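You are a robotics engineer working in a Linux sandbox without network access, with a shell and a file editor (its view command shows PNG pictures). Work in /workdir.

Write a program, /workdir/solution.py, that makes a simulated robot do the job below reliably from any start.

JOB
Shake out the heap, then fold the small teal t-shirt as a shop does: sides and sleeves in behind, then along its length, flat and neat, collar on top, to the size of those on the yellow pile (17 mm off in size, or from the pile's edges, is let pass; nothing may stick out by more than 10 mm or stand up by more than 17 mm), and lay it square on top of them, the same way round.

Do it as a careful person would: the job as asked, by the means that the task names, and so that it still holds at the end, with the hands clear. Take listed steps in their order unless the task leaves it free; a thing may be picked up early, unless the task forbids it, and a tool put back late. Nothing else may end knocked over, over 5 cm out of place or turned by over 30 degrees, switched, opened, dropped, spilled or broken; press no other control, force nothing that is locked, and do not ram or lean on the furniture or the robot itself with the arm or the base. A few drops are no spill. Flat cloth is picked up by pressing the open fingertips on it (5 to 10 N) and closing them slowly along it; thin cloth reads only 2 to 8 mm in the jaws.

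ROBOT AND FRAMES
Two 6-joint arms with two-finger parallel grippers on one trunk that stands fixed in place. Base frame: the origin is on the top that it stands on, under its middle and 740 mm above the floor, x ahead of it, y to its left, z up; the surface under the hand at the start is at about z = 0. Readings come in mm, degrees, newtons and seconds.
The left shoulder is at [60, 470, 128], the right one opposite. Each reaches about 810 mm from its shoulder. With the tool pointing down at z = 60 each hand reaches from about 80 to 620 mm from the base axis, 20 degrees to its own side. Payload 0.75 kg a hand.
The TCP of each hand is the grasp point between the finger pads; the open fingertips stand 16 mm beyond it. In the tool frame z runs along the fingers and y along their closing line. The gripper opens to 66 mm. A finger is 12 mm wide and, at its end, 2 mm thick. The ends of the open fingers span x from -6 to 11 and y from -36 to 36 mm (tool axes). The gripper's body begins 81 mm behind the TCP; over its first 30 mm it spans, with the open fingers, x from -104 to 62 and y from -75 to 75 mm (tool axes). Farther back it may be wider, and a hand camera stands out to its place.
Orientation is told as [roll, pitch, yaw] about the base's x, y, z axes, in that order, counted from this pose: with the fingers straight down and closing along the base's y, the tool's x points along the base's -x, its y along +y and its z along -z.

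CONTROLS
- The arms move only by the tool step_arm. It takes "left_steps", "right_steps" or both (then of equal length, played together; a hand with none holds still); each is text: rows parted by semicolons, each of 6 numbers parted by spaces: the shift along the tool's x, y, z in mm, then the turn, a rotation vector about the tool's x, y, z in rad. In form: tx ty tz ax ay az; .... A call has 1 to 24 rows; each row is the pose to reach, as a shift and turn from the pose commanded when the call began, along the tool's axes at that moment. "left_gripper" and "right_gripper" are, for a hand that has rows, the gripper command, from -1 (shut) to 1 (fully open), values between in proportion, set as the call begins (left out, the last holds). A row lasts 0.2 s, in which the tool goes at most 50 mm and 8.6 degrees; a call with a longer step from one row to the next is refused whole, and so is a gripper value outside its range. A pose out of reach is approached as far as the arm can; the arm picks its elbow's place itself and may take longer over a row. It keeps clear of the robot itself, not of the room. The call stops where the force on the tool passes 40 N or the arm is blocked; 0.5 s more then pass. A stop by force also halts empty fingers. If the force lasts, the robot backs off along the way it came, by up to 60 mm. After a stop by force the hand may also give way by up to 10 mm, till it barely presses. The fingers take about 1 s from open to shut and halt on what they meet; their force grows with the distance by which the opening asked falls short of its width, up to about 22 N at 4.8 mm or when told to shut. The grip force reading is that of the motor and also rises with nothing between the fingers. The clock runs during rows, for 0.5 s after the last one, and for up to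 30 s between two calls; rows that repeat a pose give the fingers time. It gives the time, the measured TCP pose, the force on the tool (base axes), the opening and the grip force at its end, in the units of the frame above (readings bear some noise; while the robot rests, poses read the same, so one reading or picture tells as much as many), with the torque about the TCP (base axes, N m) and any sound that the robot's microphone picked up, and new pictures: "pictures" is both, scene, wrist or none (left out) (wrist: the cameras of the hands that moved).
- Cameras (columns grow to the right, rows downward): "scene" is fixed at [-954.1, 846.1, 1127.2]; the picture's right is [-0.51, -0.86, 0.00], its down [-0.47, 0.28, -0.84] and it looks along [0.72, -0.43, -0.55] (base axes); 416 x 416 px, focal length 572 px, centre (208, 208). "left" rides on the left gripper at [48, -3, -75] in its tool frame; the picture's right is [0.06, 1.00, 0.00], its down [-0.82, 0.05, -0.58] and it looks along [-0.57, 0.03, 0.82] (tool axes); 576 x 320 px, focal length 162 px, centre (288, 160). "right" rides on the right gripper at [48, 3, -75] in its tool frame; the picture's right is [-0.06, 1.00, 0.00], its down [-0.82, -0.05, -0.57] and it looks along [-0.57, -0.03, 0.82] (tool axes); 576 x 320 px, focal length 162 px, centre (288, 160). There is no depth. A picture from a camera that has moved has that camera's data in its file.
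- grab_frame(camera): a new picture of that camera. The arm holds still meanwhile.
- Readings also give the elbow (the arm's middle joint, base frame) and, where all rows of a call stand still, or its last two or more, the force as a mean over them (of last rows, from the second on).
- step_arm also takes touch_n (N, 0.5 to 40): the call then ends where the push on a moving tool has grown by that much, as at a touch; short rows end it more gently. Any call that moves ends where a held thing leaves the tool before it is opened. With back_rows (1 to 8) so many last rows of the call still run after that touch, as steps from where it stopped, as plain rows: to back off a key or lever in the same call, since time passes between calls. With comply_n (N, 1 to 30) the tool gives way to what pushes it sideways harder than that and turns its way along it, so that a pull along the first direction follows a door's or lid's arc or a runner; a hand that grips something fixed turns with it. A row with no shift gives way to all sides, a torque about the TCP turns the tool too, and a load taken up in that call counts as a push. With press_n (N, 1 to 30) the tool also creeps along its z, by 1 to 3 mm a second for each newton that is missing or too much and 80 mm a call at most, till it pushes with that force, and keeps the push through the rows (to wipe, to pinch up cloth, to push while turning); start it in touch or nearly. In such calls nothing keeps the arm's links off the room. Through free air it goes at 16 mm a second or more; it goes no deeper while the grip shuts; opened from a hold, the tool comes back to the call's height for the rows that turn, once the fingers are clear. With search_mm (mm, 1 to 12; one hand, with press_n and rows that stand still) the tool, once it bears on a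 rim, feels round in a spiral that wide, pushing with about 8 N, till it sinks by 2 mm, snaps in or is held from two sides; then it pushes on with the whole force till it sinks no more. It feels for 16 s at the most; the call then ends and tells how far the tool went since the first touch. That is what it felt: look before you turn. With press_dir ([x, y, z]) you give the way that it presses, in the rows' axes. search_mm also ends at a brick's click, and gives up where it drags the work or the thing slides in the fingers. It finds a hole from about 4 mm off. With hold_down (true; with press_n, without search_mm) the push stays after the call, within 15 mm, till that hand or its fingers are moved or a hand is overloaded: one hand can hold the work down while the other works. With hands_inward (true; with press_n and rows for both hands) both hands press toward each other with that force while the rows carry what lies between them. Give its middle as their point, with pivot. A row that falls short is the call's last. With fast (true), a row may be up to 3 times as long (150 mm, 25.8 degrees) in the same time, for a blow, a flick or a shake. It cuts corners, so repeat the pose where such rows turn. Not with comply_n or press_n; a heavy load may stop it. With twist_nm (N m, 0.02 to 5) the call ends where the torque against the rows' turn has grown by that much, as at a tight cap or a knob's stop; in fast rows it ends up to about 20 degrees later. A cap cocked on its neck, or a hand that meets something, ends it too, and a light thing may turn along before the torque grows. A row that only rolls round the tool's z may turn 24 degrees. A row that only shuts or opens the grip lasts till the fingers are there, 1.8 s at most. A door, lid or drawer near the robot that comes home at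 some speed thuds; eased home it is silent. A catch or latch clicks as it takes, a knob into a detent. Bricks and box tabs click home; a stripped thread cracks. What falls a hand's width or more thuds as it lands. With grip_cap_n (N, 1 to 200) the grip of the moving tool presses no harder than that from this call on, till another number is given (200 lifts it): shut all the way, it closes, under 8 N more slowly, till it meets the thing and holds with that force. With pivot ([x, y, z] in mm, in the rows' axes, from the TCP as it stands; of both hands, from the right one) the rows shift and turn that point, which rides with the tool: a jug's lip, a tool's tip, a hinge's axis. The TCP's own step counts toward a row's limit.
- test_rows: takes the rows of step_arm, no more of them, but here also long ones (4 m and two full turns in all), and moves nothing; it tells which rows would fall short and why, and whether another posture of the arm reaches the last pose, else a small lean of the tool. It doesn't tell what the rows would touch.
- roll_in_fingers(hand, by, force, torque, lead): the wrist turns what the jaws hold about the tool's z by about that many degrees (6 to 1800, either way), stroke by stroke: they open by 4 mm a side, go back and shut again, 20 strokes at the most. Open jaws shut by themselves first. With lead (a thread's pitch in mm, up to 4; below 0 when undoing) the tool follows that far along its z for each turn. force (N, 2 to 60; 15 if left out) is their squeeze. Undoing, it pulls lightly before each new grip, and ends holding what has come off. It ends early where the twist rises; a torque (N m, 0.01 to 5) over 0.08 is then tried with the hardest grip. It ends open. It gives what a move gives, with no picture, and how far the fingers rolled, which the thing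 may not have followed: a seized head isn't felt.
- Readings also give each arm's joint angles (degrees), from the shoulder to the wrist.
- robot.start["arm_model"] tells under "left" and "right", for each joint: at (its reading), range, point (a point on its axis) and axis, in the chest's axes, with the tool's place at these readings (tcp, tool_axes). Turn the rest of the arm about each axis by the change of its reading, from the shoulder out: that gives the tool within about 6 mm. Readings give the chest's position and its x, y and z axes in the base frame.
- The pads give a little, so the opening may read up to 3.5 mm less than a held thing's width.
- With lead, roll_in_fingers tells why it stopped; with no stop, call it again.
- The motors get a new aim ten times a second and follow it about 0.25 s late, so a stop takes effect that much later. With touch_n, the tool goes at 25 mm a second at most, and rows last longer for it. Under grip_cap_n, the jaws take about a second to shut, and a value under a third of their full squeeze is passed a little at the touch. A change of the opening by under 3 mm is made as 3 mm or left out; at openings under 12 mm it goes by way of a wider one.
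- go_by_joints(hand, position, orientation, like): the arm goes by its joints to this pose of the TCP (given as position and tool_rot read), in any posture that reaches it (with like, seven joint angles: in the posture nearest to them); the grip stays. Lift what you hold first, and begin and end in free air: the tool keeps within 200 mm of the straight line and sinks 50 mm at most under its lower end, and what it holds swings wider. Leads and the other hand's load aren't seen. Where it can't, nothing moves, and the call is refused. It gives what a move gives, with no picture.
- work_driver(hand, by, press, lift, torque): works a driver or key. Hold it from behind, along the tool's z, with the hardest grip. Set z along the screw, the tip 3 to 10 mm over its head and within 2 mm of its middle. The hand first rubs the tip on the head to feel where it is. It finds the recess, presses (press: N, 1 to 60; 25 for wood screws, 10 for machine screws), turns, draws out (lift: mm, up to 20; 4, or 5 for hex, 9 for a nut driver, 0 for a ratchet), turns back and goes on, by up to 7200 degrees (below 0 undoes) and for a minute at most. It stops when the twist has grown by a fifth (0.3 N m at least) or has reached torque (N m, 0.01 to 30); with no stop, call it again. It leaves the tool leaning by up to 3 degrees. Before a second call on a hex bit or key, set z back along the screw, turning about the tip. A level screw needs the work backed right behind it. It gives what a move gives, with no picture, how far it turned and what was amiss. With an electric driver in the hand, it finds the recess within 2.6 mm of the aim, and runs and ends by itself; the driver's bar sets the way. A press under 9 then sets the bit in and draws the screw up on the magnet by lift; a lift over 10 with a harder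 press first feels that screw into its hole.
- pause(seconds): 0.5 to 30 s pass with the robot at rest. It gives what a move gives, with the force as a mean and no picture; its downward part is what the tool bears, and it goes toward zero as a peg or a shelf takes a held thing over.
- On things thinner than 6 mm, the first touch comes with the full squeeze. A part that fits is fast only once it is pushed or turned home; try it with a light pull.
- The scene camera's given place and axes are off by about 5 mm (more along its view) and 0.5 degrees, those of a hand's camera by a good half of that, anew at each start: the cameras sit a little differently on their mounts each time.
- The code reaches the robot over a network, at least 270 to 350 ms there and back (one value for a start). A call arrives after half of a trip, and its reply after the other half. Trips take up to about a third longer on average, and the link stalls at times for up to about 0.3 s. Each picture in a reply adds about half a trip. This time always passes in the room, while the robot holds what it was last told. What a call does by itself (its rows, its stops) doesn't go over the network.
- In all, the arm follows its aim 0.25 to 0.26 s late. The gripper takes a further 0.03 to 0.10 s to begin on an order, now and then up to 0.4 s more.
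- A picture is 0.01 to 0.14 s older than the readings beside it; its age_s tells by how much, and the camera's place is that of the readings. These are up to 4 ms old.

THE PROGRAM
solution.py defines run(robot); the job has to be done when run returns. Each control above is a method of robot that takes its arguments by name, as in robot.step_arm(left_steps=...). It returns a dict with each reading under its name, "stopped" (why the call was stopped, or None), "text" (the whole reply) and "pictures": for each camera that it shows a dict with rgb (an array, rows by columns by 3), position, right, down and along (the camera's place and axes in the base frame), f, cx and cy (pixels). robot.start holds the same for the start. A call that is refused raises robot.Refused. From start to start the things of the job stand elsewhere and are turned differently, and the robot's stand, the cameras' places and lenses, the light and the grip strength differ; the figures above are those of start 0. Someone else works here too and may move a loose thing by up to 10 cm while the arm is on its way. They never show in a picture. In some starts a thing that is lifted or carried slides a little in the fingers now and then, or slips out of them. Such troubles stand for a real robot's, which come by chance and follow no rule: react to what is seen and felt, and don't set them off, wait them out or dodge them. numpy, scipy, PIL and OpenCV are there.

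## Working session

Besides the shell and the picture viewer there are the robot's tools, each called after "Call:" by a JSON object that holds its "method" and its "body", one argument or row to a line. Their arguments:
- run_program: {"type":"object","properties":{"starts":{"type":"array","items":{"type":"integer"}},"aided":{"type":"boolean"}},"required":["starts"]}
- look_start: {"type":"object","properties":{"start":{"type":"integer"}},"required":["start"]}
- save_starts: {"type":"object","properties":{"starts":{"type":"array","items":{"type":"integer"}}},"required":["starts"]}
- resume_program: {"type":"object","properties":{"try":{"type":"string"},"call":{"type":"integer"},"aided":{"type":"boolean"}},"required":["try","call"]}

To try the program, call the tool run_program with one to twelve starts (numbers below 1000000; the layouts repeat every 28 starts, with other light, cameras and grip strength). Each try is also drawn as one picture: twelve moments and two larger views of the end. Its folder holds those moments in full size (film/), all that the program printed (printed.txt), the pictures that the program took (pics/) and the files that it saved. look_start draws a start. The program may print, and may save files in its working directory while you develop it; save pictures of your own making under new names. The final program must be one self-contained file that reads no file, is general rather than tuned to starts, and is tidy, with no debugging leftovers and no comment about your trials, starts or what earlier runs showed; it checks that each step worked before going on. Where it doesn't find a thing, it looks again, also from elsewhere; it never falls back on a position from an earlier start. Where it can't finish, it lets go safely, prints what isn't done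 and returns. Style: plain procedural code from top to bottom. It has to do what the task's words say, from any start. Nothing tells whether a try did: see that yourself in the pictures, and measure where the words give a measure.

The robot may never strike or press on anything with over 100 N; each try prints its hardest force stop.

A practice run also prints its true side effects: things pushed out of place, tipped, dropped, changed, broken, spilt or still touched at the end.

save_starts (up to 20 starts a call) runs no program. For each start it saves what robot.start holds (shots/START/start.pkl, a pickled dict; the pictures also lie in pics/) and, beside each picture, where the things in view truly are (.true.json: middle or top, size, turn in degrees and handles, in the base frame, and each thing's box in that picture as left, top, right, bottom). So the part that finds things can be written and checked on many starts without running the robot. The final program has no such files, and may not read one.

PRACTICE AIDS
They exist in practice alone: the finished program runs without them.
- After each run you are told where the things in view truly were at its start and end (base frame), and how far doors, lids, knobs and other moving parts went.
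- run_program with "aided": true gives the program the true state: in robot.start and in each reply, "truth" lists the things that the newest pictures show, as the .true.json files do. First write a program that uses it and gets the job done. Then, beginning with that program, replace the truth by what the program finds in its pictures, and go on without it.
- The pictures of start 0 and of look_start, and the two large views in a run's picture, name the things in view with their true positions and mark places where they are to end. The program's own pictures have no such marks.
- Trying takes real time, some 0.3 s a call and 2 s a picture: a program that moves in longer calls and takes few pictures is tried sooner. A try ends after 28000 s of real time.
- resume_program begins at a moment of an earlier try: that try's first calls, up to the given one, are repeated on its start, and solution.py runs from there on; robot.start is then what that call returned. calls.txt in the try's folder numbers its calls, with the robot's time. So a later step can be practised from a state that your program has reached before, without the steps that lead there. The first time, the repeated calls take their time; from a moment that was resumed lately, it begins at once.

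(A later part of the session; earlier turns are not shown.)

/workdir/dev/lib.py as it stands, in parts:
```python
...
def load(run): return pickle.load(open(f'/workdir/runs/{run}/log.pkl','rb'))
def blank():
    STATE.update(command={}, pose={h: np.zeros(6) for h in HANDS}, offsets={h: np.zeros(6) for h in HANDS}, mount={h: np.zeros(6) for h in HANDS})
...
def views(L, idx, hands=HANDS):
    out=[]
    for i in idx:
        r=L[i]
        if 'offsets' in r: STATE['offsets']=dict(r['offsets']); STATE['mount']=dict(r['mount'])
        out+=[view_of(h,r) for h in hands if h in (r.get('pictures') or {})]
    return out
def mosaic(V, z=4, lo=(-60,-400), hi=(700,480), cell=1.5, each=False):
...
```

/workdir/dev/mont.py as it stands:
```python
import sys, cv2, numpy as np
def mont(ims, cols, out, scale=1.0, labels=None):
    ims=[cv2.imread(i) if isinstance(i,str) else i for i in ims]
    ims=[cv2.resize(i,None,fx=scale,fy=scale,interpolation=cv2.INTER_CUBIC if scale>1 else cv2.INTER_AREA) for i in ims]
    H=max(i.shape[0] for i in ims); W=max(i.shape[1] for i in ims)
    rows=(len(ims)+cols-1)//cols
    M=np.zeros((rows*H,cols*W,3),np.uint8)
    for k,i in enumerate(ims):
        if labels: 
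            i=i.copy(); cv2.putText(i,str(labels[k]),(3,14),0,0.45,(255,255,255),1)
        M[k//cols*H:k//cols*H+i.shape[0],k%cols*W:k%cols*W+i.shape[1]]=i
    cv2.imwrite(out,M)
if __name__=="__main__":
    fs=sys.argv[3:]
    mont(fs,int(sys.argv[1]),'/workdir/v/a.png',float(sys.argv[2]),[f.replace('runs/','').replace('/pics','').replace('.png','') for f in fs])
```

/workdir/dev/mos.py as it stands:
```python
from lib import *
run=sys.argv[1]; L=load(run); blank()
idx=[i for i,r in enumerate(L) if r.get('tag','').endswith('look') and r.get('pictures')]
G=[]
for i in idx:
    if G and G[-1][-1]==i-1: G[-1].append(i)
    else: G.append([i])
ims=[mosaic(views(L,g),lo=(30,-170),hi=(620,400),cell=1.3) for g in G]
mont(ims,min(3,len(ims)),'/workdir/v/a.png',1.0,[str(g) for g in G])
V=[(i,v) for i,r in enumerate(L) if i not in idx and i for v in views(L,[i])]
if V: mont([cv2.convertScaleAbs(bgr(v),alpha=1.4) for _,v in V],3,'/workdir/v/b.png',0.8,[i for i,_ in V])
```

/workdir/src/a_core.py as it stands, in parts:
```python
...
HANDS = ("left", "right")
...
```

```bash
cd /workdir; cat > dev/bm.py <<'E'
"""bm.py RUN TAG NTH : mosaics of the NTH group of pictures with TAG over a batch"""
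from lib import *
import os
def groups(L,tag):
    idx=[i for i,r in enumerate(L) if r.get('tag','').endswith(tag) and r.get('pictures')]
    G=[]
    for i in idx:
        if G and G[-1][-1]==i-1: G[-1].append(i)
        else: G.append([i])
    return G
def runs(n): return sorted([os.path.basename(d) for d in glob.glob(f'/workdir/runs/{n}_start*') if os.path.exists(d+'/log.pkl')],key=lambda s:int(s.split('start')[1]))
if __name__=='__main__':
    n,tag,k=sys.argv[1],sys.argv[2],int(sys.argv[3]); ims=[];lab=[]
    box_=eval(sys.argv[4]) if len(sys.argv)>4 else ((30,-230),(630,380),1.6,4)
    for run in runs(n):
        L=load(run); blank(); G=groups(L,tag)
        if len(G)<=k or len(G)<-k: continue
        ims.append(mosaic(views(L,G[k]),lo=box_[0],hi=box_[1],cell=box_[2])); lab.append(run[9:]+' '+str(G[k]))
    mont(ims,box_[3],'/workdir/v/a.png',1.0,lab)
E
python dev/bm.py 014 survey 1 "((170,-230),(630,340),1.2,3)"; for s in 0 1 8; do echo == $s; grep -v ' T ' runs/014_start$s/trace.txt | cut -c1-200 | sed -n '8,22p' | grep -v '^  '; done; grep -h -E '^(length|width)|STOP' runs/014_start{2,4,5,6,7,8,11,18,24}/trace.txt | cut -c1-170
```

```text
== 0
pile [178.0, -234.0, 4.0] room [181.6, -216.2, -0.7, 279.1, 238.5, -55.4, 629.6, 790.1, -0.0]
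[8] survey t=33.0 real=56 l:[438, 219, 299, 6, -1, -34] F[-9, 5, -6] o66.0 g0 r:[442, -43, 300, 33, 0, 43] F[-7, -9, -5] o66.0 g0 
[9] survey t=35.3 real=60 l:[294, 218, 298, 0, -1, -47] F[5, -4, 4] o66.0 g0 r:[293, -37, 287, 12, -1, 61] F[-1, -1, -3] o66.0 g0 
[10] survey t=37.6 real=63 l:[142, 218, 298, 0, 0, -72] F[2, -6, 5] o66.0 g0 r:[144, -39, 295, 1, -1, 79] F[-2, -10, -8] o66.0 g0 
[11] open_out>pinch_end>pinch t=40.9 real=67 l:[109, 140, 135, 1, 0, -37] F[1, 0, 3] o40.0 g0 r:[333, -299, 280, 0, 0, 0] F[5, 3, 2] o40.0 g0 
[12] open_out>pinch_end>pinch t=42.7 real=73 l:[109, 137, 26, 1, 0, -37] F[0, -1, 3] o40.0 g0 
[13] open_out>pinch_end>pinch t=43.9 real=88 l:[109, 139, 10, 2, 0, -37] F[0, -1, 10] o40.0 g0 
[14] open_out>pinch_end>pinch t=45.1 real=106 l:[109, 139, 10, 2, 0, -37] F[-1, 0, 11] o40.0 g0 
[15] open_out>pinch_end>pinch t=47.3 real=139 l:[112, 140, 9, 2, 0, -37] F[0, -1, 10] o0.0 g17 
Traceback (most recent call last):
== 1
pile [94.0, -234.0, 4.0] room [99.1, -218.9, 5.8, 278.7, 238.7, -101.1, 598.8, 750.1, 0.2]
[8] survey t=33.3 real=55 l:[439, 219, 297, 6, -1, -33] F[-6, 4, -5] o66.0 g0 r:[442, -42, 298, 33, 0, 43] F[-6, -6, -5] o66.0 g0 
[9] survey t=35.7 real=59 l:[292, 217, 296, 0, -1, -47] F[4, -4, 3] o66.0 g0 r:[293, -36, 290, 13, -1, 61] F[1, 2, -2] o66.0 g0 
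[10] survey t=38.1 real=63 l:[140, 219, 297, 0, 0, -72] F[2, -5, 4] o66.0 g0 r:[142, -38, 297, 1, -1, 79] F[-1, -8, -5] o66.0 g0 
[11] open_out>pinch_end>pinch t=41.4 real=67 l:[60, 94, 128, 0, 1, -41] F[0, 6, -1] o40.0 g0 r:[334, -299, 278, -1, 0, 0] F[6, 3, 4] o40.0 g0 
[12] open_out>pinch_end>pinch t=43.3 real=72 l:[61, 87, 25, 1, 1, -41] F[0, -1, 3] o40.0 g0 
[13] open_out>pinch_end>pinch t=44.6 real=83 l:[61, 88, 9, 1, 1, -41] F[1, 0, 11] o40.2 g1 
[14] open_out>pinch_end>pinch t=45.8 real=99 l:[61, 88, 9, 1, 1, -41] F[1, 2, 11] o40.0 g0 
[15] open_out>pinch_end>pinch t=48.7 real=154 l:[59, 88, 9, 2, 1, -41] F[0, -2, 10] o1.8 g31 
[16] open_out>hang_and_trail t=52.9 real=280 l:[384, 77, 535, 70, 0, 0] F[-4, 4, -7] o1.7 g31 
[17] open_out>hang_and_trail>shake t=55.7 real=315 l:[390, 71, 504, 64, 0, 0] F[-1, 2, -3] o0.0 g23 STOP stopped in row 7 (left hand): the held thing left the tool; the commanded pose is now the measu
Traceback (most recent call last):
== 8
pile [148.0, -264.0, -20.0] room [156.5, -247.6, -20.2, 278.9, 238.9, -97.6, 621.3, 753.9, 0.2]
[8] survey t=33.5 real=55 l:[439, 217, 299, 6, -1, -34] F[-8, 6, -6] o65.9 g0 r:[441, -43, 297, 33, 0, 43] F[-5, -8, -5] o65.9 g0 
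[9] survey t=35.9 real=59 l:[293, 214, 297, 0, -1, -48] F[5, -6, 4] o65.9 g0 r:[295, -38, 287, 12, -1, 61] F[-1, 0, -5] o65.9 g0 
[10] survey t=38.2 real=63 l:[141, 217, 300, 0, 0, -72] F[1, -4, 4] o65.9 g0 r:[145, -40, 293, 1, -1, 79] F[-2, -8, -7] o65.9 g0 
[11] open_out>pinch_end>pinch t=41.6 real=68 l:[64, 90, 131, 0, 0, -40] F[0, 7, -1] o39.9 g0 r:[334, -299, 279, -1, 0, 0] F[4, 3, 3] o39.9 g0 
[12] open_out>pinch_end>pinch t=43.5 real=74 l:[65, 82, 28, 1, 0, -40] F[0, -2, 3] o39.9 g0 
[13] open_out>pinch_end>pinch t=44.9 real=92 l:[62, 86, 11, 1, 0, -40] F[1, -2, 7] o39.9 g0 
[14] open_out>pinch_end>pinch t=46.1 real=110 l:[62, 86, 10, 1, 0, -40] F[1, -1, 8] o40.1 g0 
[15] open_out>pinch_end>pinch t=48.4 real=146 l:[60, 86, 8, 2, 1, -40] F[1, -2, 9] o2.3 g33  left hand out of reach, approached as far as the arm can: row 2 (row 2: the arm would meet the robot's body
[16] open_out>hang_and_trail t=52.5 real=201 l:[382, 77, 537, 70, 0, 0] F[-4, 6, -7] o1.9 g33 
[17] open_out>hang_and_trail>shake t=56.1 real=228 l:[389, 74, 525, 69, 0, 0] F[0, 0, -3] o1.9 g33 
[18] open_out>hang_and_trail t=58.0 real=242 l:[430, -11, 483, 74, 0, 0] F[-4, 8, -7] o1.9 g33 
[19] open_out>hang_and_trail t=62.1 real=274 l:[172, 263, 166, -1, 0, 0] F[3, -5, 1] o1.9 g33 
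[20] open_out>hang_and_trail t=64.7 real=303 r:[253, -38, 260, 2, -1, 66] F[-4, -8, -5] o65.9 g0 
[21] open_out>hang_and_trail t=67.0 real=320 r:[401, -2, 261, 27, 0, 50] F[-2, -2, -1] o65.9 g0 
length 391.9
length 472.5
[43] open_out>stretch t=116.1 real=703 r:[305, -152, 407, 22, 0, -35] F[0, 1, 2] o2.5 g24 STOP stopped in row 3 (right hand): the force on the tool changed by as much as 
width 408.5
length 487.7
[29] open_out>stretch t=82.8 real=462 r:[304, -146, 406, 24, 0, -34] F[2, 2, 3] o2.9 g22 STOP stopped in row 2 (right hand): the force on the tool changed by as much as w
width 407.5
length 497.0
[29] open_out>stretch t=82.8 real=794 r:[303, -144, 409, 24, 0, -33] F[-4, -5, -9] o3.1 g33 STOP stopped in row 2 (right hand): the force on the tool changed by as much a
width 403.7
length 386.4
length 478.1
[43] open_out>stretch t=121.8 real=779 r:[304, -206, 407, 15, 0, -42] F[1, 2, 4] o2.7 g21 STOP stopped in row 10 (right hand): the force on the tool changed by as much as
width 467.9
length 387.7
length 460.8
[43] open_out>stretch t=118.2 real=764 r:[303, -149, 406, 23, 0, -34] F[-2, -2, -4] o2.3 g33 STOP stopped in row 4 (right hand): the force on the tool changed by as much 
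width 400.5
length 360.6
length 410.2
length 462.2
[57] open_out>stretch t=149.9 real=1056 r:[306, -135, 407, 24, 0, -33] F[0, 1, 1] o2.1 g33 STOP stopped in row 2 (right hand): the force on the tool changed by as much as
width 387.7
length 486.6
[29] open_out>stretch t=87.8 real=500 r:[303, -213, 406, 13, 0, -42] F[-2, -2, -3] o2.6 g20 STOP stopped in row 10 (right hand): the force on the tool changed by as much 
width 471.6
length 493.7
[29] open_out>stretch t=84.4 real=485 r:[307, -150, 408, 23, 0, -35] F[1, 2, 3] o2.9 g33 STOP stopped in row 3 (right hand): the force on the tool changed by as much as w
width 409.6
length 481.0
[29] open_out>stretch t=82.6 real=436 r:[302, -158, 411, 23, 0, -35] F[0, 2, 2] o1.9 g33 STOP stopped in row 4 (right hand): the force on the tool changed by as much as w
width 417.0
```

View /workdir/v/a.png

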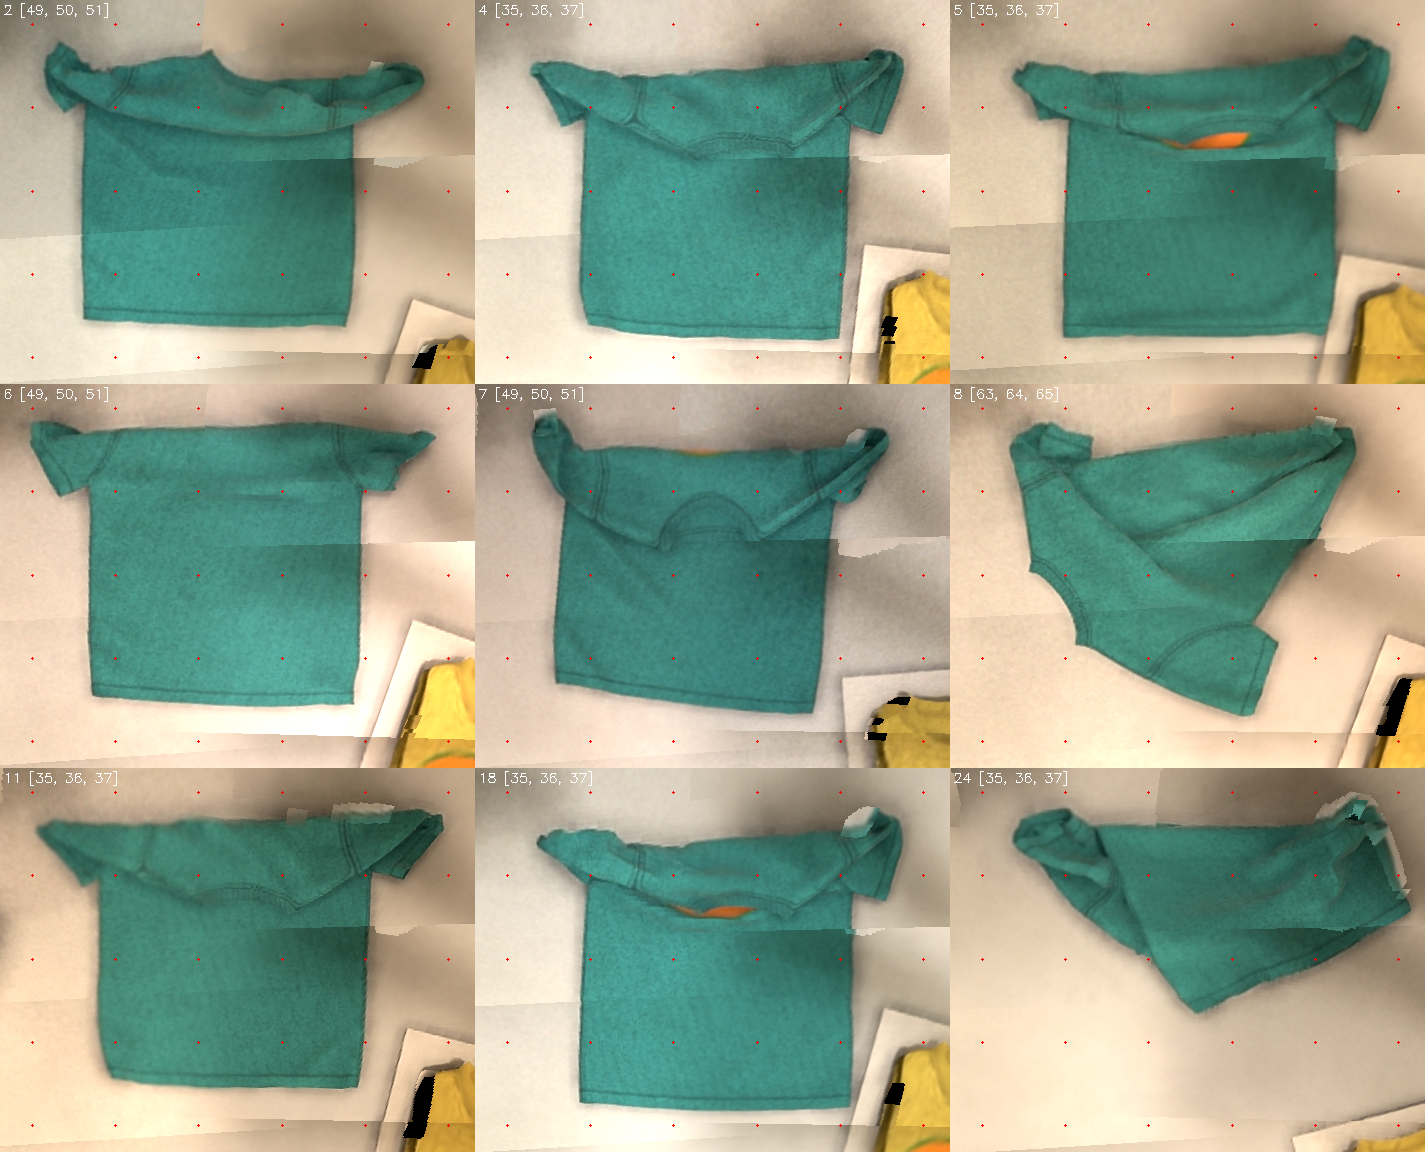

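```bash
cd /workdir; python dev/mos.py 011_start0; grep -v ' T ' runs/014_start8/trace.txt | grep -o 'out of reach.*' | cut -c1-400; grep -h -A1 -E 'hang_and_trail t.*r:\[(39|40)' runs/014_start{2,4,6,7,8,24}/trace.txt | grep ' T '
```

```text
out of reach, approached as far as the arm can: row 2 (row 2: the arm would meet the robot's body; short by 0.0 mm and 0.0 degrees)
      T [[219, 231, 3], [270, 53, 2], [347, 40, 1], [191, 282, 154]] neck [275.0, 193.0, 25.0] top 168.0 open 0.3
      T [[320, -20, 1], [325, 170, 2], [166, 258, 150], [408, -30, 9]] neck [302.0, 142.0, 29.0] top 171.0 open 0.3
      T [[389, 172, 2], [356, 56, 1], [426, -8, 4], [184, 278, 142]] neck [273.0, 80.0, 16.0] top 165.0 open 0.4
      T [[210, 263, 2], [279, 73, 2], [347, 39, 1], [187, 284, 148]] neck [261.0, 192.0, 17.0] top 168.0 open 0.3
      T [[392, -41, 3], [294, 97, 2], [172, 258, 160], [433, -21, 8]] neck [297.0, 117.0, 33.0] top 181.0 open 0.3
      T [[203, 252, 1], [290, 74, 2], [357, 55, 10], [184, 281, 151]] neck [252.0, 193.0, 7.0] top 168.0 open 0.2
      T [[364, -23, 8], [296, 113, 2], [174, 247, 165], [454, 29, 8]] neck [250.0, 121.0, 4.0] top 175.0 open 0.3
      T [[223, 99, 2], [348, 150, 2], [352, 83, 3], [143, 253, 145]] neck [246.0, 144.0, 16.0] top 167.0 open 0.3
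      T [[202, 234, 19], [166, 255, 55], [164, 272, 159], [308, 4, 1]] neck [281.0, 190.0, 39.0] top 180.0 open 0.3
      T [[392, 81, 14], [429, 9, 2], [378, -5, 12], [204, 257, 162]] neck [213.0, 149.0, 20.0] top 171.0 open 0.4
      T [[320, 161, 2], [341, 22, 2], [451, 21, 4], [182, 281, 137]] neck [314.0, 93.0, 40.0] top 164.0 open 0.3
```

View /workdir/v/a.png

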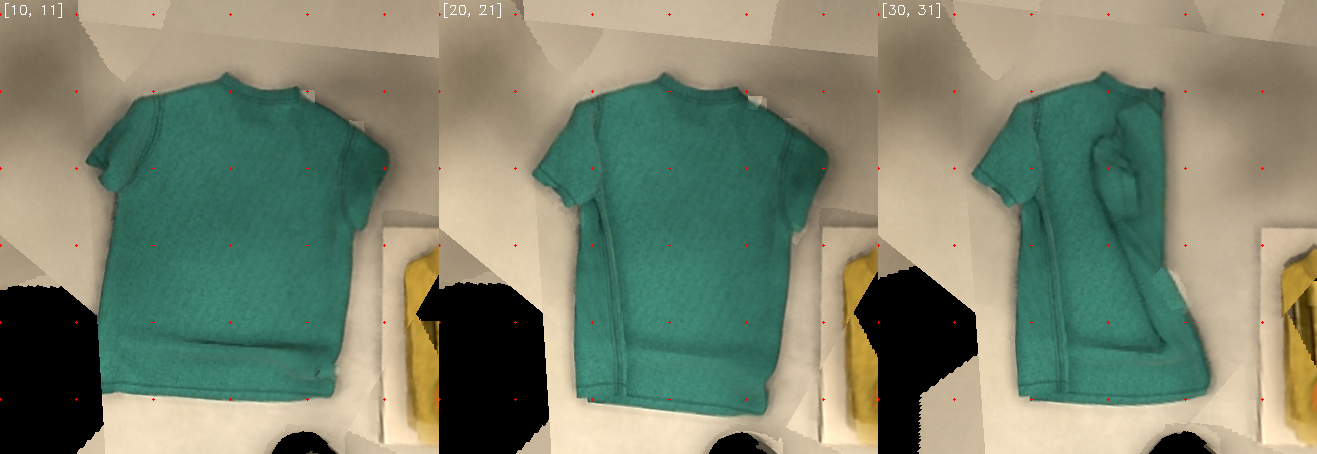

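```bash
cd /workdir; cut -c1-150 runs/011_start0/trace.txt | sed -n '14,48p'; python - <<'E'
import sys; sys.path.insert(0,'/workdir/dev')
from lib import *
L=load('011_start0'); blank()
ims=[mosaic(views(L,g),lo=(60,-120),hi=(550,330),cell=0.7) for g in ([10,11],[20,21])]
mont(ims,2,'/workdir/v/a.png',1.0)
E
```

```text
[10] look t=77.2 real=101 l:[329, 223, 330, -1, 0, 1] F[-6, 5, -7] o65.6 g0 r:[260, -83, 314, 7, 0, 0] F[-5, -9, -7] o66.0 g0 
      T [[112, -25, 11], [112, 274, 13], [415, 254, 7], [380, -59, 1]] neck [503.0, 59.0, 2.0] top 33.0 open 0.9
[11] look t=82.2 real=107 l:[203, 150, 322, -1, 0, 24] F[3, -7, 6] o65.6 g0 r:[379, -62, 291, 21, 0, -130] F[-6, -5, -4] o66.0 g0 
      T [[112, -25, 11], [112, 274, 13], [415, 254, 7], [380, -59, 1]] neck [503.0, 59.0, 2.0] top 33.0 open 0.9
shirt [112.0, 124.5, -4.8]
[12] flip t=85.9 real=110 l:[142, 269, 115, -17, 0, -62] F[2, -6, 1] o65.6 g0 
[13] flip>pinch t=87.1 real=112 l:[141, 269, 45, -16, 0, -62] F[0, -1, 3] o39.8 g0 
[14] flip>pinch t=88.7 real=115 l:[142, 266, 7, -16, 0, -62] F[0, 1, 18] o38.2 g0 
[15] flip>pinch t=89.9 real=121 l:[142, 267, 7, -16, 0, -62] F[0, 0, 9] o38.9 g0 
      T [[112, -25, 11], [112, 272, 14], [415, 254, 7], [380, -59, 1]] neck [503.0, 59.0, 2.0] top 33.0 open 0.9
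[16] flip>pinch t=91.8 real=129 l:[140, 254, 3, -17, 0, -62] F[-2, 6, 17] o2.2 g22 
      T [[92, -17, 10], [120, 262, 14], [415, 254, 7], [380, -59, 1]] neck [503.0, 59.0, 2.0] top 33.0 open 0.9
[17] flip t=94.3 real=140 l:[134, 165, 16, -19, 6, -73] F[-1, 6, 1] o2.2 g22 
      T [[91, -18, 10], [111, 173, 22], [403, 252, 7], [380, -59, 1]] neck [503.0, 61.0, 2.0] top 31.0 open 0.8
[18] flip t=95.9 real=147 l:[134, 165, 16, -19, 6, -73] F[-2, 6, 1] o24.1 g0 
[19] flip t=97.3 real=150 l:[130, 140, 106, -21, 6, -73] F[0, 1, -3] o24.1 g0 
[20] look t=102.0 real=156 l:[330, 218, 327, 0, 0, 0] F[-5, 5, -7] o66.0 g0 r:[264, -77, 304, 6, 0, 0] F[3, 6, 2] o66.0 g0 
      T [[91, -18, 10], [111, 168, 19], [403, 252, 7], [380, -59, 1]] neck [503.0, 60.0, 2.0] top 31.0 open 0.8
[21] look t=106.9 real=161 l:[202, 145, 321, -1, 0, 23] F[3, -6, 5] o66.0 g0 r:[379, -61, 292, 21, 0, -130] F[-4, -6, -3] o66.0 g0 
      T [[91, -18, 10], [111, 168, 19], [403, 252, 7], [380, -59, 1]] neck [503.0, 60.0, 2.0] top 31.0 open 0.8
[22] flip t=110.6 real=165 l:[333, -61, 195, 24, 0, -33] F[4, -8, 4] o66.0 g0 STOP stopped in row 12 (right hand): the arm was blocked (hand on the ot
[23] flip>pinch t=112.3 real=166 l:[400, -97, 48, 26, 0, -51] F[-8, 10, -1] o40.0 g0 
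[24] flip>pinch t=113.9 real=170 l:[404, -100, 15, 27, 0, -51] F[1, -1, 4] o40.0 g0 
[25] flip>pinch t=115.1 real=178 l:[405, -101, 14, 27, 0, -51] F[-7, 11, 7] o39.6 g0 
      T [[91, -18, 10], [111, 168, 20], [403, 252, 7], [381, -60, 1]] neck [503.0, 61.0, 2.0] top 28.0 open 0.8
[26] flip>pinch t=117.1 real=189 l:[407, -89, 8, 27, 0, -51] F[4, -8, 7] o2.7 g22 
      T [[89, -20, 10], [113, 166, 20], [403, 252, 6], [380, -63, 1]] neck [504.0, 58.0, 2.0] top 27.0 open 0.8
[27] flip t=121.1 real=211 l:[421, 114, 11, 12, -15, -42] F[5, -4, 1] o2.7 g22 
      T [[118, -25, 9], [114, 164, 20], [403, 252, 6], [399, 72, 17]] neck [505.0, 61.0, 2.0] top 37.0 open 0.6
[28] flip t=122.7 real=218 l:[421, 115, 11, 12, -15, -42] F[4, -5, -2] o23.6 g0 
[29] flip t=124.1 real=225 l:[420, 139, 102, 11, -15, -42] F[1, -1, -3] o23.6 g0 
[30] look t=128.8 real=230 l:[335, 223, 324, -2, 0, 0] F[-1, 1, -4] o66.0 g0 r:[319, -107, 294, 4, -2, 2] F[6, 9, 6] o66.0 g0 
      T [[118, -25, 9], [114, 164, 20], [403, 252, 6], [401, 65, 16]] neck [506.0, 61.0, 2.0] top 36.0 open 0.6
[31] look t=134.0 real=236 l:[203, 150, 324, -1, 0, 23] F[2, -6, 4] o66.0 g0 r:[378, -63, 312, 23, 0, -130] F[1, 1, 3] o66.0 g0 
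      T [[118, -25, 9], [114, 164, 20], [403, 252, 6], [401, 65, 16]] neck [506.0, 61.0, 2.0] top 36.0 open 0.6
```

View /workdir/v/a.png

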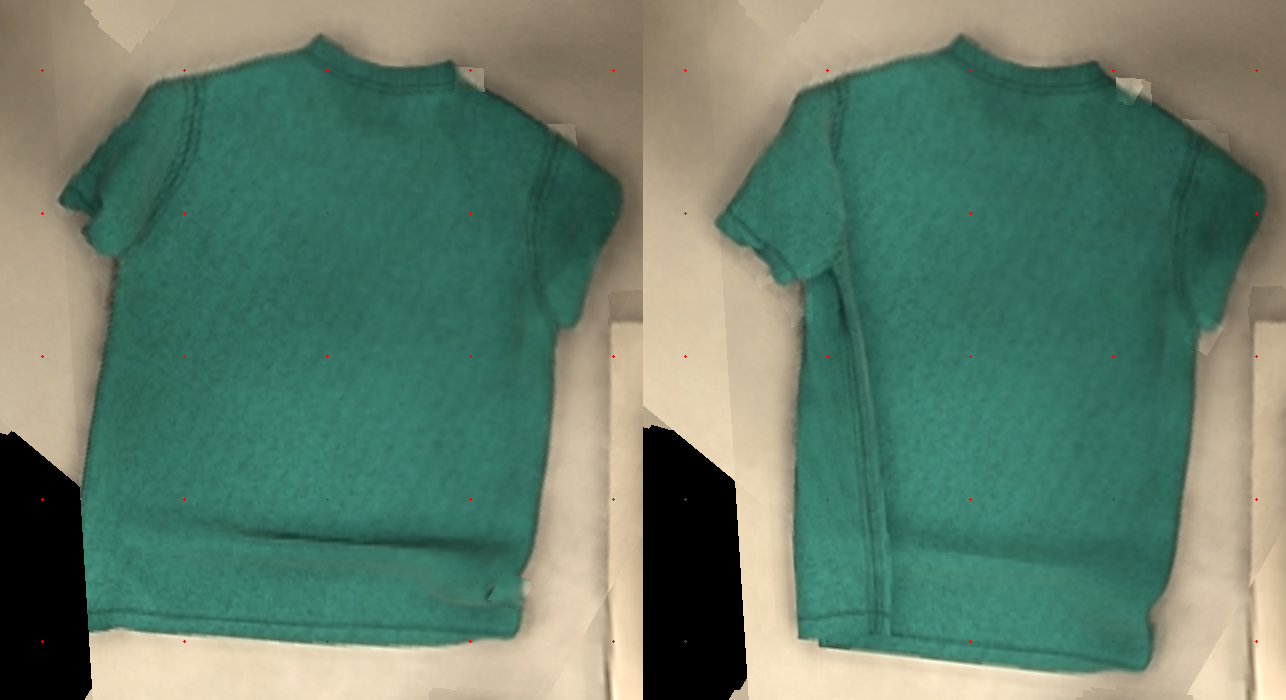

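```bash
cd /workdir
python - <<'E'
import sys; sys.path.insert(0,'/workdir/dev')
from bm import *
out=[]
for h in HANDS:
    acc=[]
    for run in runs('014'):
        L=load(run); blank()
        V=views(L,[i for i,r in enumerate(L) if r.get('pictures') and i and r.get(h+'_opening',0)>60],[h])
        b=np.percentile([v['rgb'].mean(2) for v in V],70,axis=0)
        acc.append(b/np.percentile(b,70))
    out.append(cv2.cvtColor((np.clip(np.min(acc,0),0,1)*255).astype(np.uint8),cv2.COLOR_GRAY2BGR))
for im in out:
    for x in range(0,576,50):
        for y in range(0,320,50): cv2.circle(im,(x,y),1,(0,0,255),-1)
mont(out,2,'/workdir/v/a.png',1.0)
E
```

```text
(no output)
```

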